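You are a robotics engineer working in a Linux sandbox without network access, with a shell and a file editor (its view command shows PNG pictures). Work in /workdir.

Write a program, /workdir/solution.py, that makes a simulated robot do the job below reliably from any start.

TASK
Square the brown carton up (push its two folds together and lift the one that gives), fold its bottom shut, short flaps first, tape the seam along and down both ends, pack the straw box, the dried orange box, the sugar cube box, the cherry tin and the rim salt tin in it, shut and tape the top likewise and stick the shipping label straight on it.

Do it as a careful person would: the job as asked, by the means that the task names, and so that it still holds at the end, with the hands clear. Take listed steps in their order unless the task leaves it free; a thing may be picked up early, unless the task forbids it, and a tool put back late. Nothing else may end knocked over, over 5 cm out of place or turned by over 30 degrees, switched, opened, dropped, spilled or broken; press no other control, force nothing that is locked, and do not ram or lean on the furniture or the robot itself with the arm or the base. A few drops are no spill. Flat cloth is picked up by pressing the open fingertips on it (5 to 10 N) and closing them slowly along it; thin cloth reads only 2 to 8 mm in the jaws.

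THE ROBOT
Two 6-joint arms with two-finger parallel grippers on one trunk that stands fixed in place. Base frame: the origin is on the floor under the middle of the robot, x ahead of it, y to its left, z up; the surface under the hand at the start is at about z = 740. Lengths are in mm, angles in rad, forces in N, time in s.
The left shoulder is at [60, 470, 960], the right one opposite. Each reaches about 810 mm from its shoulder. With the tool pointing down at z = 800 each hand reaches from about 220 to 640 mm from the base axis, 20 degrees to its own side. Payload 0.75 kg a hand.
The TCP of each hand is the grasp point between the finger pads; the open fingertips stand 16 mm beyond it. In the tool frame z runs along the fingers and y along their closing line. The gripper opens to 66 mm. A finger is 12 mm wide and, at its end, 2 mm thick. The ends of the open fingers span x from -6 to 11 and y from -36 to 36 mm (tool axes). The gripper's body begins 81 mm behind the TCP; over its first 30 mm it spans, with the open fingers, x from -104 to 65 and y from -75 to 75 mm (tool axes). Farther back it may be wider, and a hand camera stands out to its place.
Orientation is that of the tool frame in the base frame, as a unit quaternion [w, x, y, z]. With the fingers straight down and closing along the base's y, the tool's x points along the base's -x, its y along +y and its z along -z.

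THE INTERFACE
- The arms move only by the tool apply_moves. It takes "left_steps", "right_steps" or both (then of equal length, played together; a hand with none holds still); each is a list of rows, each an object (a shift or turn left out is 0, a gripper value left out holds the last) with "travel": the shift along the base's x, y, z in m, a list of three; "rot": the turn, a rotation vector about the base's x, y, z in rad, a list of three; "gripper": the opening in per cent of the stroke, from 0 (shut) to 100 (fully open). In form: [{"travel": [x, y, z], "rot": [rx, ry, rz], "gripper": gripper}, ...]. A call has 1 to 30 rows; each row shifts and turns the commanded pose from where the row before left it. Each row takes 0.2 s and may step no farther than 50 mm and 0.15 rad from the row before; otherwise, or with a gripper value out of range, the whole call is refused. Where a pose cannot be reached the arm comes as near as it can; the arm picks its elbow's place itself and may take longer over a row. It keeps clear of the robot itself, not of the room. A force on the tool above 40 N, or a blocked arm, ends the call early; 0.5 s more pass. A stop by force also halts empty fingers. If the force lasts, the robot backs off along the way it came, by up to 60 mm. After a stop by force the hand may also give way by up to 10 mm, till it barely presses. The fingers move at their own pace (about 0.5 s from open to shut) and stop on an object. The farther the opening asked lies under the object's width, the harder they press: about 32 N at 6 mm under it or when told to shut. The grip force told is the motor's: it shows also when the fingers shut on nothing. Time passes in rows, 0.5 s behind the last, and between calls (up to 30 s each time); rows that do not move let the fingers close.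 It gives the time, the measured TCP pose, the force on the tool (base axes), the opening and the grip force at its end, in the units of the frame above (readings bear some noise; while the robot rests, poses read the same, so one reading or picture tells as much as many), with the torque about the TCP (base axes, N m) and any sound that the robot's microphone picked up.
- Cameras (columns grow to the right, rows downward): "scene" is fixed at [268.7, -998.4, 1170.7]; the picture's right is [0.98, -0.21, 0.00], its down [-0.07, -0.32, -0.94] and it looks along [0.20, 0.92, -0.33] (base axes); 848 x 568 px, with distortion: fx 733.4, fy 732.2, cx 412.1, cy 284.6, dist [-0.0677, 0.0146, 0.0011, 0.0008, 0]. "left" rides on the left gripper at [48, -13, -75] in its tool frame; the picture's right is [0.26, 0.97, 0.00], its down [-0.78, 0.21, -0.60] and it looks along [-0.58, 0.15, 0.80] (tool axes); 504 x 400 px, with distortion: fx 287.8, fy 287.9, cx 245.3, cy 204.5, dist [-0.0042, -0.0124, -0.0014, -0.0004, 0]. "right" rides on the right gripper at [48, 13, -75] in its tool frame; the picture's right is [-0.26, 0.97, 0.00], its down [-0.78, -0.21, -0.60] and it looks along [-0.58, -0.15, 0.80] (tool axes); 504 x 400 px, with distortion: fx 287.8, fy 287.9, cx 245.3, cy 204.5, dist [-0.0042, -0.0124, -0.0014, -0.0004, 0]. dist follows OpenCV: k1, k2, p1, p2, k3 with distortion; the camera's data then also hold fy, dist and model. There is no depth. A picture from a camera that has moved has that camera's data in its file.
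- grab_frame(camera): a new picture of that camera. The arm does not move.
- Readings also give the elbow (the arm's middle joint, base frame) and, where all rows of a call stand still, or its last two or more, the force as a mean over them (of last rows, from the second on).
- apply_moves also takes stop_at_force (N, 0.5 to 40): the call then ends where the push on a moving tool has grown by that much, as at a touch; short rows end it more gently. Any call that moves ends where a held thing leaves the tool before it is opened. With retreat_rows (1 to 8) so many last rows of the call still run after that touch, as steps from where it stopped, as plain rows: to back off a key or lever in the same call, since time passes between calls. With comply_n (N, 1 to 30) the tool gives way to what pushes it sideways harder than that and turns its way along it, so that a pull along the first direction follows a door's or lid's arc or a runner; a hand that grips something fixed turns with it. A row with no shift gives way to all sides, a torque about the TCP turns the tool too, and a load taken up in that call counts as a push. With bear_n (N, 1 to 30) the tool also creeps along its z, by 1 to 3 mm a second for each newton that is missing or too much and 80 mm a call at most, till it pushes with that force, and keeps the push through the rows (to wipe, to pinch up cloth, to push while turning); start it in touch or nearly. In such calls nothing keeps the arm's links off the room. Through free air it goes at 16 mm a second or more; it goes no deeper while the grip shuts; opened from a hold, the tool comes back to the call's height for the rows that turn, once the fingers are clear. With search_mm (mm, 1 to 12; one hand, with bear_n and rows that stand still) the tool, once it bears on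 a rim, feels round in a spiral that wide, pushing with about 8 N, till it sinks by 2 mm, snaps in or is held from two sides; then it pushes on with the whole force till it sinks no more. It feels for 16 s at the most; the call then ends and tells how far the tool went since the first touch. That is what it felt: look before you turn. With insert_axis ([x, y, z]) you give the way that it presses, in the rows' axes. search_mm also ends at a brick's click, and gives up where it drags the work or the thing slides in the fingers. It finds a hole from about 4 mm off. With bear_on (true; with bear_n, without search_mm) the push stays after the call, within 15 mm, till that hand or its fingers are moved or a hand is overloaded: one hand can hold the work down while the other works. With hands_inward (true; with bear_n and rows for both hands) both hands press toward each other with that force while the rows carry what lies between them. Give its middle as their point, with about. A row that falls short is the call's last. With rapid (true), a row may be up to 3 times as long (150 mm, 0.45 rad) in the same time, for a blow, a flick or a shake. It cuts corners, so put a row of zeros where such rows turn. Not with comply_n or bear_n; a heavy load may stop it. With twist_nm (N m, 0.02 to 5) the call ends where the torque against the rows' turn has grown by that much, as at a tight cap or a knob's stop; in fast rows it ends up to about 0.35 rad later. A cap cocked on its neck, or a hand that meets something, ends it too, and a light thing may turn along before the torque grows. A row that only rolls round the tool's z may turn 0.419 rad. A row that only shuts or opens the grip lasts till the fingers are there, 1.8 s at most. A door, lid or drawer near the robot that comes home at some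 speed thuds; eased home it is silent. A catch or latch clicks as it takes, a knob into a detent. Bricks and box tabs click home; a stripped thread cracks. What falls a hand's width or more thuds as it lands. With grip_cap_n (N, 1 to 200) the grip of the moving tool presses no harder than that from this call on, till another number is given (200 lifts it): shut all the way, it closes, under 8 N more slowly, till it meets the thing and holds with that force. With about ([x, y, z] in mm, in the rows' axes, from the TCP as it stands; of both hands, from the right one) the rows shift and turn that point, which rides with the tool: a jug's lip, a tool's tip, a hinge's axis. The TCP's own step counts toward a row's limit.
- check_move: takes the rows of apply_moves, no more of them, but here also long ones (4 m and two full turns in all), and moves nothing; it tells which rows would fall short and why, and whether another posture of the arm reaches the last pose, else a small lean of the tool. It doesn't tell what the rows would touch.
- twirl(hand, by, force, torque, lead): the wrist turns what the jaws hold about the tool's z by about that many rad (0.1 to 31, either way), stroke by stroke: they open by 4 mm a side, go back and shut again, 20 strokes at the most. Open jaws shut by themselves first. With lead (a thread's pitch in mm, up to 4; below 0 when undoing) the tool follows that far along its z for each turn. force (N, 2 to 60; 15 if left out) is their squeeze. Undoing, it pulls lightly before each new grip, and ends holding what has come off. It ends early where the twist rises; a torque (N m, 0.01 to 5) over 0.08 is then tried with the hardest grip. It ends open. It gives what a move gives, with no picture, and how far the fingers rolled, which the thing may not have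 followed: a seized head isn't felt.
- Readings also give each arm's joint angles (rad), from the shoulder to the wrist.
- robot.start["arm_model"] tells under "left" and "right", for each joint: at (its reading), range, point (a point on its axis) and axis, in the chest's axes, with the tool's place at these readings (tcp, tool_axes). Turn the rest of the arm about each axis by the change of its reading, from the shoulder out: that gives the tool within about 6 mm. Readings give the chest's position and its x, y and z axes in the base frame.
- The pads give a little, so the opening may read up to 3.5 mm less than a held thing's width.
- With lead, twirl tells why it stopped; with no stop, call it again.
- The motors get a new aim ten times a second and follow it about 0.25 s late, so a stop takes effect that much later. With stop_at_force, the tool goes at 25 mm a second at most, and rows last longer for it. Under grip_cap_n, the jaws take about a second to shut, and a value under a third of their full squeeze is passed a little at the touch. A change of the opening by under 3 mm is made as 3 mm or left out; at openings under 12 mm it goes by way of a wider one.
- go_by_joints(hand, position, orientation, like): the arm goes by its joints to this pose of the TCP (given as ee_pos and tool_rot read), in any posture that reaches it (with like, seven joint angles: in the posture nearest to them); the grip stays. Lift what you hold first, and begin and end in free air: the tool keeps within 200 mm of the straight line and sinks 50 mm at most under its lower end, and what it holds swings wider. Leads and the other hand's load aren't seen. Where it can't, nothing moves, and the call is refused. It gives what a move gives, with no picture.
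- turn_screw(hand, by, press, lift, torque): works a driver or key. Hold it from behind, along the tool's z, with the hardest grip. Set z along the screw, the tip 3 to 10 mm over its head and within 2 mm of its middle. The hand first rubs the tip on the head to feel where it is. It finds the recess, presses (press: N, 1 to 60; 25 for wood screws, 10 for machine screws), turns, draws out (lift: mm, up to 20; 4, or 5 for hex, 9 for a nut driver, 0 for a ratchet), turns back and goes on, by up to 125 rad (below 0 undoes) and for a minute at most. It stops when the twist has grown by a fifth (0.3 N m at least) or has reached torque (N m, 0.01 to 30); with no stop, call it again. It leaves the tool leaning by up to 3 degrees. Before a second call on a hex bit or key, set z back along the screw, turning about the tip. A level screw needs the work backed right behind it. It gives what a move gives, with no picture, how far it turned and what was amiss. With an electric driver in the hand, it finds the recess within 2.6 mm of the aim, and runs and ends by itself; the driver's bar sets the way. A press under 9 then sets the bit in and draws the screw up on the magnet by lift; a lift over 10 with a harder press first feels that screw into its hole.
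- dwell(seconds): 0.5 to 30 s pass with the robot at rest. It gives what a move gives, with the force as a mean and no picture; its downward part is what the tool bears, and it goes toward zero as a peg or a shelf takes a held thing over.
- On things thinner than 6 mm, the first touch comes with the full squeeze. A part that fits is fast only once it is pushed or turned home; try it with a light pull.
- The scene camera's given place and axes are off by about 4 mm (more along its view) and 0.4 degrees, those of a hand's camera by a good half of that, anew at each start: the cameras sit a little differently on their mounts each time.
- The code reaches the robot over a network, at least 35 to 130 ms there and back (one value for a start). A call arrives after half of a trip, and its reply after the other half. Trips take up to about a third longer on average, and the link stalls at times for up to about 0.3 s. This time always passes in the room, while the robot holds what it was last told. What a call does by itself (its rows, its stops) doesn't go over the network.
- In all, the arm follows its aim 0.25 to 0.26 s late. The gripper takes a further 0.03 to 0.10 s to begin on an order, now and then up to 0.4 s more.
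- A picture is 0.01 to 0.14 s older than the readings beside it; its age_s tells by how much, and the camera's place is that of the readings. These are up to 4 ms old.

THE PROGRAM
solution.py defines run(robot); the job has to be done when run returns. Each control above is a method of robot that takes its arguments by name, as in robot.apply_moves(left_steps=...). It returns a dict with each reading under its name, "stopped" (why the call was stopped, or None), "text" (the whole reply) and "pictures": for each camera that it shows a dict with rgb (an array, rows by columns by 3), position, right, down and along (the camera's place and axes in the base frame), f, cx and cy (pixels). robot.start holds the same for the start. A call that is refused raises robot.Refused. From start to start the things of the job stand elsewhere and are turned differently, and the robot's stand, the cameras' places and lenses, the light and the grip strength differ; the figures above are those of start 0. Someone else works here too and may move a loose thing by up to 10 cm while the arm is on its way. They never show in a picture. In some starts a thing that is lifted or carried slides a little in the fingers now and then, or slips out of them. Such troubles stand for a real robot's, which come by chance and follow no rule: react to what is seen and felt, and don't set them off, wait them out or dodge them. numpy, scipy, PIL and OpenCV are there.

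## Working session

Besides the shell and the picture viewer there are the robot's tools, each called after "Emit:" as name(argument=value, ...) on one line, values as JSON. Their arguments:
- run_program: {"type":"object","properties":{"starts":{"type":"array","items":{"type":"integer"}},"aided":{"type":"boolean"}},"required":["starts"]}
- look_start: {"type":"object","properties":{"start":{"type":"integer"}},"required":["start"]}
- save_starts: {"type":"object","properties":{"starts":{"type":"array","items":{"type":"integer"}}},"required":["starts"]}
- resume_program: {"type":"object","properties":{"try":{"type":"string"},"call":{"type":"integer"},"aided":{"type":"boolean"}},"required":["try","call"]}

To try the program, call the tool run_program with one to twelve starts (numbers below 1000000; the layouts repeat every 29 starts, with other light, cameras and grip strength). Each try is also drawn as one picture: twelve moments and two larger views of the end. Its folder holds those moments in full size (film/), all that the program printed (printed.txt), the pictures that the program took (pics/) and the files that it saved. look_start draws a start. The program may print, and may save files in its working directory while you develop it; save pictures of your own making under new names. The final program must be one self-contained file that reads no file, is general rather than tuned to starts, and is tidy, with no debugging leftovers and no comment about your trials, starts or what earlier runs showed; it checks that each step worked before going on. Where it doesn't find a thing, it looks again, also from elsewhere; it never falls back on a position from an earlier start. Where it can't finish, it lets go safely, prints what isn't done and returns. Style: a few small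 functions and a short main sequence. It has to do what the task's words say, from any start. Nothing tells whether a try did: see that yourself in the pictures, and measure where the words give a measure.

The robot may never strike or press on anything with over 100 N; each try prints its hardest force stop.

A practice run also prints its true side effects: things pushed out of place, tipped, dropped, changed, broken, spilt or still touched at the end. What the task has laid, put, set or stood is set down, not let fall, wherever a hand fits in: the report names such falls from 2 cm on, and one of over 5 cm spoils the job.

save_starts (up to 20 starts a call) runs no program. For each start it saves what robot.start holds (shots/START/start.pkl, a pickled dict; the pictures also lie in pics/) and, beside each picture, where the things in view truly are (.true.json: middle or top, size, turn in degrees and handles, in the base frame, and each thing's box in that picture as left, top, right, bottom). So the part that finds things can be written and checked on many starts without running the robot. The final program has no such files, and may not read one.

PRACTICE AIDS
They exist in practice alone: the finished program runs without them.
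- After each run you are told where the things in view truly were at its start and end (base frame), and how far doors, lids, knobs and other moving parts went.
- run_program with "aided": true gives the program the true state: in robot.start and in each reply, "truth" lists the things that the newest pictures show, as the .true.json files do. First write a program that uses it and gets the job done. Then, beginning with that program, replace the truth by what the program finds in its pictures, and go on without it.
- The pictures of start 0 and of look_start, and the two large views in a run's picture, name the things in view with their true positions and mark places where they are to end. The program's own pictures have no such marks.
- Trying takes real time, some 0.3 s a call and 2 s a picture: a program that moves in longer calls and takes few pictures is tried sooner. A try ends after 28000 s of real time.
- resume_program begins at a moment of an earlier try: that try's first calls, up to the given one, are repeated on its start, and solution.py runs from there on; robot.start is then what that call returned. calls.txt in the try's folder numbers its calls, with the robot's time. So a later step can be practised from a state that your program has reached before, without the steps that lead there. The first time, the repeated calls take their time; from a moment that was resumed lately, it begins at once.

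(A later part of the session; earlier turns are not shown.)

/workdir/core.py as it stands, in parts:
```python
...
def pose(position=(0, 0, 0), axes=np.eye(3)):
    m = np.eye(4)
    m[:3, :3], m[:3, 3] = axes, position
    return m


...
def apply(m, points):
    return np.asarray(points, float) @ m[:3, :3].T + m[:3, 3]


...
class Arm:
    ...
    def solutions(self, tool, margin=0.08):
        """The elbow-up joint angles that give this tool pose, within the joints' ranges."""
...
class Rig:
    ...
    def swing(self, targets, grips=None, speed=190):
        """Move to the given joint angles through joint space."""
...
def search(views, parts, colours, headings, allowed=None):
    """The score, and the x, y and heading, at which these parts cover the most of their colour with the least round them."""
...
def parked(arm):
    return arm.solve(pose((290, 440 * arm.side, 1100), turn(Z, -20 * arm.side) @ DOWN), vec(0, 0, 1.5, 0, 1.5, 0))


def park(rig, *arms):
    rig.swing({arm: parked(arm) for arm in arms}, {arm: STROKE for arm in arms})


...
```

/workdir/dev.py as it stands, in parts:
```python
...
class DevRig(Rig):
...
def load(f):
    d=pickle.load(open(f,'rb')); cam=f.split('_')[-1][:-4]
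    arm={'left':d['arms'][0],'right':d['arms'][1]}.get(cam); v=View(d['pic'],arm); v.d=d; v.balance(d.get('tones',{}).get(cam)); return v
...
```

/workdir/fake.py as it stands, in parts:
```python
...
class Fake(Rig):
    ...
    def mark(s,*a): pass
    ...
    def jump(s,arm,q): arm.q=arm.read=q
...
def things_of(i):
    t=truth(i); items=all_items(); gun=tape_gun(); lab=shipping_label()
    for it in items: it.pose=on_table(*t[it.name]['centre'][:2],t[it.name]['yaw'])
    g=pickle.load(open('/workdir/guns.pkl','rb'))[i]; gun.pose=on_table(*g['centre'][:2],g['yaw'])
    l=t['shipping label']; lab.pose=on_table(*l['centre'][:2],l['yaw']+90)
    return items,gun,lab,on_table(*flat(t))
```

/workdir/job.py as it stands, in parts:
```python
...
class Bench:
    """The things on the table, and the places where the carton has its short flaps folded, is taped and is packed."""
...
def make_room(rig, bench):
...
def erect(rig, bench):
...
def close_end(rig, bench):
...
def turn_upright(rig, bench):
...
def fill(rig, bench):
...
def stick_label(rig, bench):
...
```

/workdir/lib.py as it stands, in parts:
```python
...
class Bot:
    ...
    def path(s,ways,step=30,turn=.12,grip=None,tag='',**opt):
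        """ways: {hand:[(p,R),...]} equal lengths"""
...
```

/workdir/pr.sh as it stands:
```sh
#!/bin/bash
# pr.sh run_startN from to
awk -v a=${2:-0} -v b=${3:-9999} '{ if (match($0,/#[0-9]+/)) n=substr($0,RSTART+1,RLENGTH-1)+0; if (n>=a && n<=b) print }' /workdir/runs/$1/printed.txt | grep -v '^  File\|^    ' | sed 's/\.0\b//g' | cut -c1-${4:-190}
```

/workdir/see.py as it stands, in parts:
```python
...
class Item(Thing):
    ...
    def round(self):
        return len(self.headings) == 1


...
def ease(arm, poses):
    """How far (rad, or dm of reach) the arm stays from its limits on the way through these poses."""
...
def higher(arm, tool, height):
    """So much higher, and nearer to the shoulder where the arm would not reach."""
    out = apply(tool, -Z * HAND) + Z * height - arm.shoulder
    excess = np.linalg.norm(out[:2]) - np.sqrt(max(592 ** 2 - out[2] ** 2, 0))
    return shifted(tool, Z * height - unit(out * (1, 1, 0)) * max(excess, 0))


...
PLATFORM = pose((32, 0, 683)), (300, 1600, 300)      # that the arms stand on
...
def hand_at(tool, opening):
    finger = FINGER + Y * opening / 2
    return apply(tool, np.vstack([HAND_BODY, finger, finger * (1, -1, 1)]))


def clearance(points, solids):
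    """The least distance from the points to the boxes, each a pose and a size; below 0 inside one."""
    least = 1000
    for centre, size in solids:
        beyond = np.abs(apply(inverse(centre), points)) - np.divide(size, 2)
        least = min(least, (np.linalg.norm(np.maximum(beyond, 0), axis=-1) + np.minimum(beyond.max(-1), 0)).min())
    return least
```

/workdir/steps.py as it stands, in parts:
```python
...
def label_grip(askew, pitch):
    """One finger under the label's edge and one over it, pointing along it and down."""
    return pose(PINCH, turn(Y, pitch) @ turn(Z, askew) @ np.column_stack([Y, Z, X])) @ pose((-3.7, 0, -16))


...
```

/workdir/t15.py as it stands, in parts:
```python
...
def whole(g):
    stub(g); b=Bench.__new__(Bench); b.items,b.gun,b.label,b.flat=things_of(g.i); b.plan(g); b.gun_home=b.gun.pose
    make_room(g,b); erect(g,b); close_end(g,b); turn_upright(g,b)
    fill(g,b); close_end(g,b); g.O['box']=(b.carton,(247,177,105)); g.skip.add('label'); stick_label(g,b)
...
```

```bash
cd /workdir; cat >> gun.py <<'E'
def logged(f):
    import contextlib,traceback
    def run(robot):
        with open('log.txt','w',buffering=1) as o, contextlib.redirect_stdout(o):
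            try: f(robot); print('DONE')
            except Failed as e: print('FAILED',e); cv2.imwrite('p_999_scene.png',robot.grab_frame(camera='scene')['pictures']['scene']['rgb'][:,:,::-1])
            except Exception: print('FAILED',traceback.format_exc()[-900:])
        L=open('log.txt').read().split('\n'); print('\n'.join(l[:110] for l in L if l.startswith(('Trying','FAILED','DONE','label off'))), [l[8:] for l in L if l.startswith('== mark')][-1:])
    return run
E
sed -i 's#/workdir/runs/$1/printed.txt#$(ls /workdir/runs/$1/log.txt 2>/dev/null || echo /workdir/runs/$1/printed.txt)#' pr.sh
cat > solution.py <<'E'
import sys; sys.path.insert(0,'/workdir')
from gun import *
from job import *
@logged
def run(robot):
    g=DevRig(robot)
    b=g.mem['bench']=Bench(g); g.mark('bench'); make_room(g,b); erect(g,b); close_end(g,b); turn_upright(g,b); fill(g,b); close_end(g,b); stick_label(g,b)
    park(g,*g.arms)
E
cp solution.py whole.py
```

```text
(no output)
```

Emit:
run_program(starts=[0,9,11,24], aided=true)

```text
start 0: the program ran to its end; ended at 1313 s after 773 calls; force stops 0; side effects: kit label is still touched; kit label does not stay where it was left; picture: runs/092_start0/film.png
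truly, at the start (base frame, mm): brown carton middle [475.0, 35.0, 742.0], turned -90.0 degrees; straw box middle [310.0, 156.0, 753.0], turned -89.0 degrees; brown carton inside top [430.0, 35.0, 828.0], turned -90.0 degrees; dried orange box middle [402.0, 339.0, 757.0], turned -90.0 degrees; sugar cube box middle [507.0, 465.0, 755.0], turned -127.0 degrees; cherry tin middle [587.0, 300.0, 760.0], turned 159.0 degrees; rim salt tin middle [646.0, 207.0, 754.0], turned -94.0 degrees; shipping label middle [565.0, -505.0, 815.0], turned -90.0 degrees; brown carton left bottom flap middle [385.0, 70.0, 749.0], turned to 0.0 degrees (shut 90.0, open 0.0); brown carton left wall middle [475.0, 70.0, 749.0], turned to 2.0 degrees (shut 90.0, open 0.0); brown carton front bottom flap middle [381.0, 35.0, 742.0], turned to 0.0 degrees (shut 90.0, open 0.0); brown carton back bottom flap middle [381.0, -135.0, 752.0], turned to 0.0 degrees (shut 90.0, open 0.0); brown carton right bottom flap middle [385.0, -170.0, 745.0], turned to -0.0 degrees (shut 90.0, open 0.0); brown carton left top flap middle [565.0, 70.0, 749.0], turned to 0.0 degrees (shut 90.0, open 0.0); brown carton back wall middle [475.0, -135.0, 752.0], turned to 178.0 degrees (shut 90.0, open 0.0); brown carton front top flap middle [569.0, 35.0, 742.0], turned to 0.0 degrees (shut 90.0, open 0.0)
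truly, at the end (base frame, mm): brown carton middle [376.0, -151.0, 792.0], turned 149.0 degrees; shipping label middle [306.0, -9.0, 976.0], turned 60.0 degrees; brown carton right top flap middle [351.0, -34.0, 839.0], turned to 90.0 degrees (shut 90.0, open 0.0); brown carton back top flap middle [439.0, -36.0, 843.0], turned to 90.3 degrees (shut 90.0, open 0.0); brown carton front top flap middle [398.0, -114.0, 843.0], turned to 90.2 degrees (shut 90.0, open 0.0); brown carton right wall middle [314.0, -12.0, 792.0], turned to 88.3 degrees (shut 90.0, open 0.0); brown carton back wall middle [461.0, 1.0, 792.0], turned to 91.7 degrees (shut 90.0, open 0.0); brown carton left top flap middle [485.0, -117.0, 839.0], turned to 90.0 degrees (shut 90.0, open 0.0); brown carton front bottom flap middle [398.0, -114.0, 742.0], turned to 90.0 degrees (shut 90.0, open 0.0); brown carton left wall middle [523.0, -138.0, 792.0], turned to 88.3 degrees (shut 90.0, open 0.0)
truly, parts that move: brown carton left bottom flap turns from 90 (shut) to 0 (open) degrees: 0 at the start, 0 to 128.7 on the way, 89.7 at the end; brown carton left wall turns from 90 (shut) to 0 (open) degrees: 2 at the start, 2 to 135 on the way, 88.3 at the end; brown carton front bottom flap turns from 90 (shut) to 0 (open) degrees: 0 at the start, -0.4 to 90.3 on the way, 90 at the end; brown carton back bottom flap turns from 90 (shut) to 0 (open) degrees: 0 at the start, 0 to 90.3 on the way, 90 at the end; brown carton right bottom flap turns from 90 (shut) to 0 (open) degrees: -0 at the start, -0 to 131.4 on the way, 89.7 at the end; brown carton left top flap turns from 90 (shut) to 0 (open) degrees: 0 at the start, -1.5 to 129.8 on the way, 90 at the end; brown carton back wall turns from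 90 (shut) to 0 (open) degrees: 178 at the start, 45 to 178 on the way, 91.7 at the end; brown carton front top flap turns from 90 (shut) to 0 (open) degrees: 0 at the start, -0.8 to 90.3 on the way, 90.2 at the end
Trying again, as the carton's folds did not give.
Trying again, as a short flap did not stay folded.
Trying again, as a move was cut short (it found no way there; nothing moved).
Trying again, as the shipping label was not found.
FAILED the shipping label was not found ['taped2 at call 668']

start 9: the program ran to its end; ended at 352 s after 197 calls; force stops 3, the hardest at 41 N; side effects: kit label is still touched; picture: runs/092_start9/film.png
truly, at the start (base frame, mm): brown carton middle [525.0, 185.0, 742.0], turned -90.0 degrees; straw box middle [383.0, 546.0, 753.0], turned -90.0 degrees; brown carton inside top [480.0, 185.0, 828.0], turned -90.0 degrees; dried orange box middle [704.0, 212.0, 757.0], turned -92.0 degrees; sugar cube box middle [499.0, 435.0, 755.0], turned 97.0 degrees; cherry tin middle [638.0, 438.0, 760.0], turned 84.0 degrees; rim salt tin middle [607.0, 576.0, 754.0], turned 12.0 degrees; shipping label middle [615.0, -355.0, 815.0], turned -90.0 degrees; brown carton back bottom flap middle [431.0, 15.0, 752.0], turned to 0.0 degrees (shut 90.0, open 0.0); brown carton right bottom flap middle [435.0, -20.0, 745.0], turned to -0.0 degrees (shut 90.0, open 0.0); brown carton front bottom flap middle [431.0, 185.0, 742.0], turned to 0.0 degrees (shut 90.0, open 0.0); brown carton back wall middle [525.0, 15.0, 752.0], turned to 178.0 degrees (shut 90.0, open 0.0); brown carton left bottom flap middle [435.0, 220.0, 749.0], turned to 0.0 degrees (shut 90.0, open 0.0); brown carton left wall middle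 [525.0, 220.0, 749.0], turned to 2.0 degrees (shut 90.0, open 0.0); brown carton back top flap middle [619.0, 15.0, 752.0], turned to 0.0 degrees (shut 90.0, open 0.0); red tape gun middle [564.0, -213.0, 769.0], turned 5.0 degrees
truly, at the end (base frame, mm): brown carton middle [532.0, -60.0, 742.0], turned -88.0 degrees; straw box middle [383.0, 546.0, 753.0], turned -90.0 degrees; dried orange box middle [441.0, 397.0, 757.0], turned -74.0 degrees; sugar cube box middle [548.0, 397.0, 755.0], turned 170.0 degrees; cherry tin middle [638.0, 438.0, 760.0], turned 84.0 degrees; rim salt tin middle [607.0, 576.0, 754.0], turned 12.0 degrees; shipping label middle [615.0, -355.0, 816.0], turned -90.0 degrees; brown carton left wall middle [528.0, 61.0, 829.0], turned to 88.8 degrees (shut 90.0, open 0.0); brown carton right wall middle [536.0, -183.0, 829.0], turned to 88.8 degrees (shut 90.0, open 0.0); brown carton left bottom flap middle [438.0, 58.0, 829.0], turned to -0.8 degrees (shut 90.0, open 0.0); brown carton right bottom flap middle [446.0, -185.0, 828.0], turned to 1.0 degrees (shut 90.0, open 0.0); brown carton right top flap middle [626.0, -179.0, 828.0], turned to 0.8 degrees (shut 90.0, open 0.0); brown carton left top flap middle [618.0, 63.0, 829.0], turned to 0.2 degrees (shut 90.0, open 0.0); red tape gun middle [567.0, -249.0, 769.0], turned 4.0 degrees; brown carton back wall middle [532.0, -63.0, 915.0], turned to 91.2 degrees (shut 90.0, open 0.0); brown carton back bottom flap middle [438.0, -66.0, 915.0], turned to 0.0 degrees (shut 90.0, open 0.0)
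truly, parts that move: brown carton back bottom flap turns from 90 (shut) to 0 (open) degrees: 0 at the start, 0 to 0 on the way, 0 at the end; brown carton right bottom flap turns from 90 (shut) to 0 (open) degrees: -0 at the start, -0 to 1.5 on the way, 1 at the end; brown carton front bottom flap turns from 90 (shut) to 0 (open) degrees: 0 at the start, 0 to 3 on the way, 1.3 at the end; brown carton back wall turns from 90 (shut) to 0 (open) degrees: 178 at the start, 45 to 178 on the way, 91.2 at the end; brown carton left bottom flap turns from 90 (shut) to 0 (open) degrees: 0 at the start, -0.8 to 0 on the way, -0.8 at the end; brown carton left wall turns from 90 (shut) to 0 (open) degrees: 2 at the start, 2 to 135 on the way, 88.8 at the end; brown carton back top flap turns from 90 (shut) to 0 (open) degrees: 0 at the start, -0.1 to 0 on the way, -0.1 at the end; brown carton right wall turns from 90 (shut) to 0 (open) degrees: 2 at the start, 2 to 135 on the way, 88.8 at the end
Trying again, as a move was cut short (stopped in row 4 (right hand): the force on the tool passed its limit a
Trying again, as a move was cut short (stopped in row 2 (right hand): the force on the tool passed its limit a
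FAILED a move was cut short (stopped in row 2 (right hand): the force on the tool passed its limit at 41 N (th ['square at call 157']

start 11: the program ran to its end; ended at 1079 s after 565 calls; force stops 0; side effects: none; picture: runs/092_start11/film.png
truly, at the start (base frame, mm): straw box middle [314.0, 294.0, 753.0], turned 51.0 degrees; brown carton inside top [317.0, -9.0, 828.0], turned -63.0 degrees; dried orange box middle [441.0, 288.0, 757.0], turned -171.0 degrees; sugar cube box middle [576.0, 175.0, 755.0], turned 166.0 degrees; cherry tin middle [422.0, 422.0, 760.0], turned -68.0 degrees; rim salt tin middle [553.0, 364.0, 754.0], turned -127.0 degrees; shipping label middle [564.0, -554.0, 815.0], turned -58.0 degrees; brown carton back bottom flap middle [350.0, -183.0, 752.0], turned to 0.0 degrees (shut 90.0, open 0.0); brown carton back wall middle [433.0, -140.0, 752.0], turned to 178.0 degrees (shut 90.0, open 0.0); brown carton front bottom flap middle [273.0, -31.0, 742.0], turned to 0.0 degrees (shut 90.0, open 0.0); brown carton left bottom flap middle [261.0, 2.0, 749.0], turned to 0.0 degrees (shut 90.0, open 0.0); brown carton left wall middle [341.0, 43.0, 749.0], turned to 2.0 degrees (shut 90.0, open 0.0); brown carton right bottom flap middle [369.0, -212.0, 745.0], turned to -0.0 degrees (shut 90.0, open 0.0); brown carton back top flap middle [517.0, -98.0, 752.0], turned to 0.0 degrees (shut 90.0, open 0.0); brown carton front top flap middle [441.0, 54.0, 742.0], turned to 0.0 degrees (shut 90.0, open 0.0); brown carton left top flap middle [421.0, 83.0, 749.0], turned to 0.0 degrees (shut 90.0, open 0.0)
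truly, at the end (base frame, mm): brown carton middle [378.0, -146.0, 792.0], turned 150.0 degrees; shipping label middle [393.0, -99.0, 845.0], turned 58.0 degrees; red tape gun middle [467.0, -333.0, 769.0], turned 1.0 degrees; brown carton front top flap middle [400.0, -108.0, 843.0], turned to 90.2 degrees (shut 90.0, open 0.0); grooved post middle [293.0, -765.0, 797.0], turned 0.0 degrees; label feeder middle [586.0, -540.0, 777.0], turned -58.0 degrees
truly, parts that move: brown carton back bottom flap turns from 90 (shut) to 0 (open) degrees: 0 at the start, -1.4 to 90.3 on the way, 90 at the end; brown carton back wall turns from 90 (shut) to 0 (open) degrees: 178 at the start, 45 to 178 on the way, 92.1 at the end; brown carton front bottom flap turns from 90 (shut) to 0 (open) degrees: 0 at the start, -1.5 to 90.3 on the way, 90 at the end; brown carton left bottom flap turns from 90 (shut) to 0 (open) degrees: 0 at the start, 0 to 126.9 on the way, 89.7 at the end; brown carton left wall turns from 90 (shut) to 0 (open) degrees: 2 at the start, 2 to 135 on the way, 87.9 at the end; brown carton right bottom flap turns from 90 (shut) to 0 (open) degrees: -0 at the start, -0 to 130.4 on the way, 89.7 at the end; brown carton back top flap turns from 90 (shut) to 0 (open) degrees: 0 at the start, -0.2 to 90.3 on the way, 90 at the end; brown carton front top flap turns from 90 (shut) to 0 (open) degrees: 0 at the start, -0.2 to 90.3 on the way, 90.2 at the end
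label off by 13.15642861817011 1.2645269193146884
DONE ['taped2 at call 505']

start 24: the program ran to its end; ended at 1012 s after 572 calls; force stops 0; side effects: none; picture: runs/092_start24/film.png
truly, at the start (base frame, mm): brown carton middle [393.0, 115.0, 742.0], turned -87.0 degrees; straw box middle [299.0, 346.0, 753.0], turned 110.0 degrees; brown carton inside top [349.0, 113.0, 828.0], turned -87.0 degrees; dried orange box middle [446.0, 407.0, 757.0], turned 95.0 degrees; sugar cube box middle [438.0, 298.0, 755.0], turned 8.0 degrees; cherry tin middle [335.0, 516.0, 760.0], turned 77.0 degrees; rim salt tin middle [480.0, 502.0, 754.0], turned -155.0 degrees; shipping label middle [411.0, -461.0, 815.0], turned -61.0 degrees; brown carton back bottom flap middle [307.0, -59.0, 752.0], turned to 0.0 degrees (shut 90.0, open 0.0); brown carton front bottom flap middle [299.0, 110.0, 742.0], turned to 0.0 degrees (shut 90.0, open 0.0); brown carton right bottom flap middle [312.0, -94.0, 745.0], turned to -0.0 degrees (shut 90.0, open 0.0); brown carton back wall middle [401.0, -55.0, 752.0], turned to 178.0 degrees (shut 90.0, open 0.0); brown carton left bottom flap middle [302.0, 146.0, 749.0], turned to 0.0 degrees (shut 90.0, open 0.0); brown carton right wall middle [402.0, -90.0, 745.0], turned to 2.0 degrees (shut 90.0, open 0.0); brown carton left wall middle [392.0, 150.0, 749.0], turned to 2.0 degrees (shut 90.0, open 0.0); brown carton back top flap middle [494.0, -51.0, 752.0], turned to 0.0 degrees (shut 90.0, open 0.0)
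truly, at the end (base frame, mm): brown carton middle [336.0, -116.0, 792.0], turned 149.0 degrees; shipping label middle [411.0, -461.0, 815.0], turned -61.0 degrees; label feeder middle [434.0, -449.0, 777.0], turned -61.0 degrees; grooved post middle [293.0, -665.0, 797.0], turned 0.0 degrees; pink star pane middle [380.0, -710.0, 799.0], turned -90.0 degrees; mirror pane middle [425.0, -710.0, 799.0], turned -90.0 degrees; pane holder middle [425.0, -710.0, 756.0], turned -90.0 degrees; blue star pane middle [470.0, -710.0, 799.0], turned -90.0 degrees; grooved post middle [295.0, -753.0, 797.0], turned -90.0 degrees; light bar middle [212.0, -715.0, 748.0], turned -90.0 degrees; red tape gun middle [434.0, -250.0, 769.0], turned 9.0 degrees; brown carton front top flap middle [358.0, -79.0, 843.0], turned to 90.2 degrees (shut 90.0, open 0.0); brown carton left wall middle [483.0, -102.0, 792.0], turned to 88.1 degrees (shut 90.0, open 0.0); brown carton front bottom flap middle [358.0, -79.0, 742.0], turned to 90.0 degrees (shut 90.0, open 0.0); brown carton left top flap middle [445.0, -81.0, 839.0], turned to 90.0 degrees (shut 90.0, open 0.0)
truly, parts that move: brown carton back bottom flap turns from 90 (shut) to 0 (open) degrees: 0 at the start, -0.1 to 90.3 on the way, 90 at the end; brown carton front bottom flap turns from 90 (shut) to 0 (open) degrees: 0 at the start, -0.2 to 90.3 on the way, 90 at the end; brown carton right bottom flap turns from 90 (shut) to 0 (open) degrees: -0 at the start, -0 to 126.5 on the way, 89.7 at the end; brown carton back wall turns from 90 (shut) to 0 (open) degrees: 178 at the start, 45 to 178 on the way, 91.9 at the end; brown carton left bottom flap turns from 90 (shut) to 0 (open) degrees: 0 at the start, 0 to 125.4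 on the way, 89.7 at the end; brown carton right wall turns from 90 (shut) to 0 (open) degrees: 2 at the start, 2 to 135 on the way, 88.1 at the end; brown carton left wall turns from 90 (shut) to 0 (open) degrees: 2 at the start, 2 to 135 on the way, 88.1 at the end; brown carton back top flap turns from 90 (shut) to 0 (open) degrees: 0 at the start, -1.1 to 90.3 on the way, 90.3 at the end
Trying again, as a move was cut short (out of reach).
Trying again, as a move was cut short (out of reach).
FAILED a move was cut short (out of reach) ['taped2 at call 544']
```

```bash
cd /workdir
./pr.sh 092_start11 505 600 170; echo; ./pr.sh 092_start0 668 700 150; echo;  ./pr.sh 092_start24 544 556 190
```

```text
#505 located [412.4 -69.7 792.8] 57.2 sq 87.9 [89. 86. 83. 86.] m 0.84 | #505  front [368, -149, 792] 146 90 in [416, -77, 748] 146 kT=90 fT=90 lT=90 lw=87.9 rT=90 rw=87.
== mark taped2 at call 505
#508 shippi seen true [564, -554, 815] -58 tilt 0  est [ 568.7 -546.9   32.6] score 0.87 m 0.52
askew -15 0.25
#514 label pinched [565, -553, 819] -57 tilt 0 [815, 824]   e [ 1. -1.  4.] F [-14.   3.  13.] [ 3. -0.  0.]
#515 label peeled [558, -555, 961] -57 tilt 34 [932, 990]   e [ 1.  1. -0.] F [-2. -0. -6.] [ 3. -1.  0.]
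#516 label hover [354, -89, 923] 57 tilt 58 [874, 971]   e [-0. -1.  1.] F [-10.  -6.  -2.] [ 2. -0.  0.]
label [-1.94  0.6   2.89 58.84] 0.9240506329113924
#522 label laid [381, -99, 860] 55 tilt 1 [845, 875]   e [0. 1. 7.] F [ 0. -2. 10.] [-1.  0.  2.]
#522  l p[342 -74 991] e[-1.2 -0.6 -2. ] er[ 0.1 -0.4 -0.4] F[-1  0  2] w44.1 q[ 1.2  0.5  1.3 -0.3  0.6  0.4]
#536 label held -11.3 [381, -100, 859] 55 tilt 1 [844, 874]   e [1. 1. 6.] F [-0. -1. 11.] [-1.  0. 12.]
#540 label dabbed [382, -100, 859] 55 tilt 0 [844, 874] {}  e [2. 1. 6.] F [-2. -1.  9.] [ 1. -2.  9.]
#541 label opened [383, -101, 858] 55 tilt 0 [844, 871]   e [-0. -0.  1.] F [12.  5. -3.] [-1. -0. 10.]
#542 label drawn [387, -104, 845] 55 tilt 0 [844, 846]   e [ 1. -0.  0.] F [-1. -1. -5.] [-1.  1. 10.]
#542  l p[380 -96 864] e[ 2.5 -1.3 12.2] er[-1.6 -0.6  0.4] F[-1  1 10] w44.1 q[ 1.1  0.7  1.3 -0.3  0.4  0.4]
#550 label dabbed [388, -105, 845] 55 tilt 0 [845, 845] {}  e [ 2. -2.  1.] F [5. 2. 2.] [ 0. -3.  9.]
#560 label dabbed [394, -100, 845] 58 tilt 0 [845, 845] {}  e [ 1. -2.  1.] F [3. 1. 2.] [-2.  2. 12.]
label [ -7.61 -10.73   1.26  -0.63] 1
label off by 13.15642861817011 1.2645269193146884
DONE

#668 located [421.4 -76.1 792.8] 58.8 sq 87.9 [92. 86. 87. 91.] m 0.89 | #668  front [376, -151, 792] 149 90 in [420, -76, 748] 149 kT=90 fT=90 lT=90 
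== mark taped2 at call 668
#671 shippi seen true [565, -505, 815] -90 tilt 0  est [ 568.5 -508.3   -0.2] score 0.93 m 0.87
askew -15 0.25
#680 label pinched [566, -505, 821] -90 tilt 0 [815, 826]   e [ 2. -0.  4.] F [-16.   3.  12.] [ 3. -0.  1.]
#681 label peeled [556, -507, 962] -90 tilt 33 [933, 990]   e [-1. -3. -1.] F [-1.  1. -7.] [4. 0. 1.]
Trying again, as a move was cut short (it found no way there; nothing moved).
Trying again, as the shipping label was not found.
FAILED the shipping label was not found

#544 located [378.4 -39.  792.8] 59.4 sq 87.9 [90. 82. 79. 86.] m 0.85 | #544  front [336, -116, 792] 149 90 in [380, -42, 748] 149 kT=90 fT=90 lT=90 lw=88.1 rT=90 rw=88.1
== mark taped2 at call 544
#547 shippi seen true [411, -461, 815] -61 tilt 0  est [ 411.3 -459.8   28.7] score 0.85 m 0.52
askew -8 0.24785821116296014
  #549 >> ["right hand out of reach, approached as far as the arm can: row 6 (row 6: the arm would meet the robot's body; short by 4 mm and 0 rad)"]
Trying again, as a move was cut short (out of reach).
```

View /workdir/runs/092_start11/film.png

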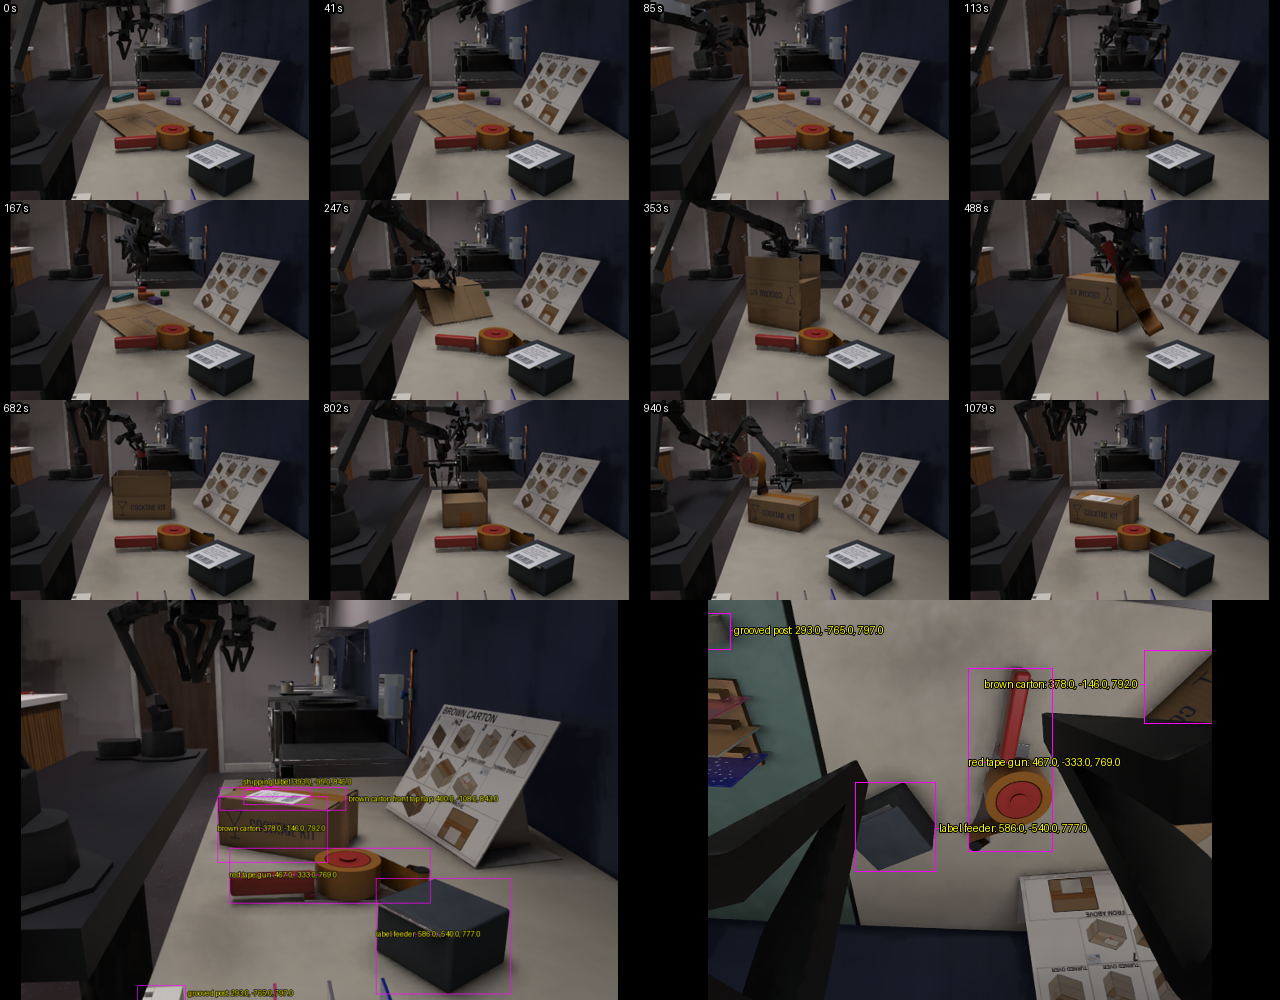

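```bash
cd /workdir; python3 - <<'E'
from fake import *
from job import *
L={}
for i in range(29):
    lab=things_of(i)[2].pose
    if lab[0,3]<500: L[i]=lab
pickle.dump(L,open('labs.pkl','wb')); print(list(L))
E
cat > solution.py <<'E'
import sys,re; sys.path.insert(0,'/workdir')
from gun import *
from job import *
@logged
def run(robot):
    g=DevRig(robot); R=g.right; out={}
    for i,lab in pickle.load(open('/workdir/labs.pkl','rb')).items():
        for pitch in 20,30:
            for a in -45,-30,-15,0,15:
                tool=lab@pose(Z*75)@label_grip(a,pitch)@pose(-Z*36); up=higher(R,tool,130)
                if ease(R,[up,tool])<0.1: continue
                q=[q for q in R.solutions(up,0) if q[4]>0][0]
                try: g.swing({R:q},speed=240)
                except Failed as e: print(i,pitch,a,'swing',e); g.jump(R,parked(R)); continue
                rows=[{'travel':[0,0,-0.01]}]*15
                t=robot.check_move(right_steps=rows)['text']; m=re.search(r'row (\d+)[^\n]*',t)
                print(i,pitch,a,round(clearance(hand_at(tool,24),[PLATFORM])),'wrist',np.round(apply(tool,-Z*HAND)-R.shoulder),m.group(0)[:90] if m else 'ok')
E
```

```text
[1, 6, 7, 12, 13, 16, 17, 19, 23, 24, 28]
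```

Emit:
run_program(starts=[5], aided=true)

```text
start 5: the program ran to its end; ended at 285 s after 196 calls; force stops 0; side effects: none; picture: runs/093_start5/film.png
truly, at the start (base frame, mm): brown carton middle [356.0, 146.0, 742.0], turned -75.0 degrees; straw box middle [459.0, 477.0, 753.0], turned -103.0 degrees; brown carton inside top [313.0, 134.0, 828.0], turned -75.0 degrees; dried orange box middle [324.0, 513.0, 757.0], turned 129.0 degrees; sugar cube box middle [519.0, 285.0, 755.0], turned 87.0 degrees; cherry tin middle [316.0, 348.0, 760.0], turned -109.0 degrees; rim salt tin middle [555.0, 379.0, 754.0], turned 66.0 degrees; shipping label middle [615.0, -415.0, 815.0], turned -103.0 degrees; brown carton back bottom flap middle [311.0, -43.0, 752.0], turned to 0.0 degrees (shut 90.0, open 0.0); brown carton front bottom flap middle [265.0, 121.0, 742.0], turned to 0.0 degrees (shut 90.0, open 0.0); brown carton left bottom flap middle [260.0, 156.0, 749.0], turned to 0.0 degrees (shut 90.0, open 0.0); brown carton back wall middle [401.0, -18.0, 752.0], turned to 178.0 degrees (shut 90.0, open 0.0); brown carton right bottom flap middle [324.0, -75.0, 745.0], turned to -0.0 degrees (shut 90.0, open 0.0); brown carton left wall middle [346.0, 180.0, 749.0], turned to 2.0 degrees (shut 90.0, open 0.0); brown carton right wall middle [411.0, -52.0, 745.0], turned to 2.0 degrees (shut 90.0, open 0.0); brown carton back top flap middle [492.0, 7.0, 752.0], turned to 0.0 degrees (shut 90.0, open 0.0)
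truly, at the end (base frame, mm): brown carton middle [356.0, 146.0, 742.0], turned -75.0 degrees; straw box middle [459.0, 477.0, 753.0], turned -103.0 degrees; dried orange box middle [324.0, 513.0, 757.0], turned 129.0 degrees; sugar cube box middle [519.0, 285.0, 755.0], turned 87.0 degrees; cherry tin middle [316.0, 348.0, 760.0], turned -109.0 degrees; rim salt tin middle [555.0, 379.0, 754.0], turned 66.0 degrees; shipping label middle [615.0, -415.0, 815.0], turned -103.0 degrees; grooved post middle [293.0, -665.0, 797.0], turned 0.0 degrees; label feeder middle [641.0, -421.0, 777.0], turned -103.0 degrees; mirror pane middle [425.0, -710.0, 799.0], turned -90.0 degrees; red tape gun middle [493.0, -229.0, 769.0], turned -6.0 degrees; pink star pane middle [380.0, -710.0, 799.0], turned -90.0 degrees; blue star pane middle [470.0, -710.0, 799.0], turned -90.0 degrees; pane holder middle [425.0, -710.0, 756.0], turned -90.0 degrees; grooved post middle [295.0, -753.0, 797.0], turned -90.0 degrees; brown carton right bottom flap middle [324.0, -75.0, 745.0], turned to -0.0 degrees (shut 90.0, open 0.0)
truly, parts that move: brown carton back bottom flap turns from 90 (shut) to 0 (open) degrees: 0 at the start, 0 to 0 on the way, 0 at the end; brown carton front bottom flap turns from 90 (shut) to 0 (open) degrees: 0 at the start, 0 to 0 on the way, 0 at the end; brown carton left bottom flap turns from 90 (shut) to 0 (open) degrees: 0 at the start, 0 to 0 on the way, 0 at the end; brown carton back wall turns from 90 (shut) to 0 (open) degrees: 178 at the start, 178 to 178 on the way, 178 at the end; brown carton right bottom flap turns from 90 (shut) to 0 (open) degrees: -0 at the start, -0 to -0 on the way, -0 at the end; brown carton left wall turns from 90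 (shut) to 0 (open) degrees: 2 at the start, 2 to 2 on the way, 2 at the end; brown carton right wall turns from 90 (shut) to 0 (open) degrees: 2 at the start, 2 to 2 on the way, 2 at the end; brown carton back top flap turns from 90 (shut) to 0 (open) degrees: 0 at the start, 0 to 0 on the way, 0 at the end
DONE []
```

```bash
cd /workdir; grep -v ' ok$' runs/093_start5/log.txt | cut -c1-110 | head -40; grep ' ok$' runs/093_start5/log.txt | sort -k4 -n | head -12
```

```text
  #6 >> ["right hand out of reach, approached as far as the arm can: row 8 (row 8: the arm would meet the robo
1 20 15 swing a move was cut short (out of reach)
6 20 -45 14 wrist [108. -97. -83.] row 15 (row 15: the arm would meet the robot's body; short by 10.0 mm and 0
  #27 >> ["right hand out of reach, approached as far as the arm can: row 9 (row 9: the arm would meet the rob
7 20 15 swing a move was cut short (out of reach)
  #34 >> ["right hand out of reach, approached as far as the arm can: row 21 (row 21: the arm would meet the r
12 20 -45 swing a move was cut short (out of reach)
12 20 -30 24 wrist [153. 116. -70.] row 11, 12, 13, 14, 15 (row 11: the arm would meet the robot's body; short
12 20 -15 15 wrist [106.  70. -62.] row 10, 11, 12, 13, 14, 15 (row 10: the arm would meet the robot's body; s
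12 30 -15 14 wrist [122.  63. -23.] row 15 (row 15: the arm would meet the robot's body; short by 10.0 mm and 
  #44 >> ["right hand out of reach, approached as far as the arm can: row 9 (row 9: the arm would meet the rob
13 20 15 swing a move was cut short (out of reach)
16 20 -15 20 wrist [139. 192. -62.] row 14, 15 (row 14: the arm would meet the robot's body; short by 8.0 mm a
16 20 0 12 wrist [ 97. 142. -59.] row 9, 10, 11, 12, 13, 14, 15 (row 9: the arm would meet the robot's body; s
16 20 15 1 wrist [ 68.  83. -62.] row 8, 9, 10, 11, 12, 13, 14, 15 (row 8: the arm would meet the robot's body
16 30 0 15 wrist [112. 131. -19.] row 13, 14, 15 (row 13: the arm would meet the robot's body; short by 5.0 mm
  #64 >> ["right hand out of reach, approached as far as the arm can: row 10 (row 10: the arm would meet the r
17 20 0 swing a move was cut short (out of reach)
  #74 >> ["right hand out of reach, approached as far as the arm can: row 20 (row 20: the arm would meet the r
19 20 -45 swing a move was cut short (out of reach)
  #78 >> ["right hand out of reach, approached as far as the arm can: row 9 (row 9: the arm would meet the rob
19 20 0 swing a move was cut short (out of reach)
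  #81 >> ["right hand out of reach, approached as far as the arm can: row 19 (row 19: the arm would meet the r
19 30 -45 swing a move was cut short (out of reach)
23 20 -15 21 wrist [108. 149. -62.] row 12, 13, 14, 15 (row 12: the arm would meet the robot's body; short by 
23 20 0 12 wrist [ 81.  90. -59.] row 11, 12, 13, 14, 15 (row 11: the arm would meet the robot's body; short b
  #97 >> ["right hand out of reach, approached as far as the arm can: row 6 (row 6: the arm would meet the rob
24 20 -15 swing a move was cut short (out of reach)
  #101 >> ["right hand out of reach, approached as far as the arm can: row 12 (row 12: the arm would meet the 
24 30 -45 swing a move was cut short (out of reach)
DONE
23 30 0 12 wrist [ 99.  84. -19.] ok
6 20 -30 15 wrist [ 107. -161.  -70.] ok
23 30 -15 24 wrist [125. 144. -23.] ok
23 20 -30 25 wrist [148. 200. -70.] ok
6 20 -15 27 wrist [ 123. -225.  -62.] ok
16 20 -30 28 wrist [193. 230. -70.] ok
24 20 0 28 wrist [ 109. -129.  -59.] ok
1 20 -45 30 wrist [176. 206. -83.] ok
1 20 -30 31 wrist [141. 152. -70.] ok
6 30 -45 31 wrist [119. -90. -55.] ok
1 20 -15 32 wrist [121.  90. -62.] ok
24 30 0 32 wrist [ 125. -120.  -19.] ok
```

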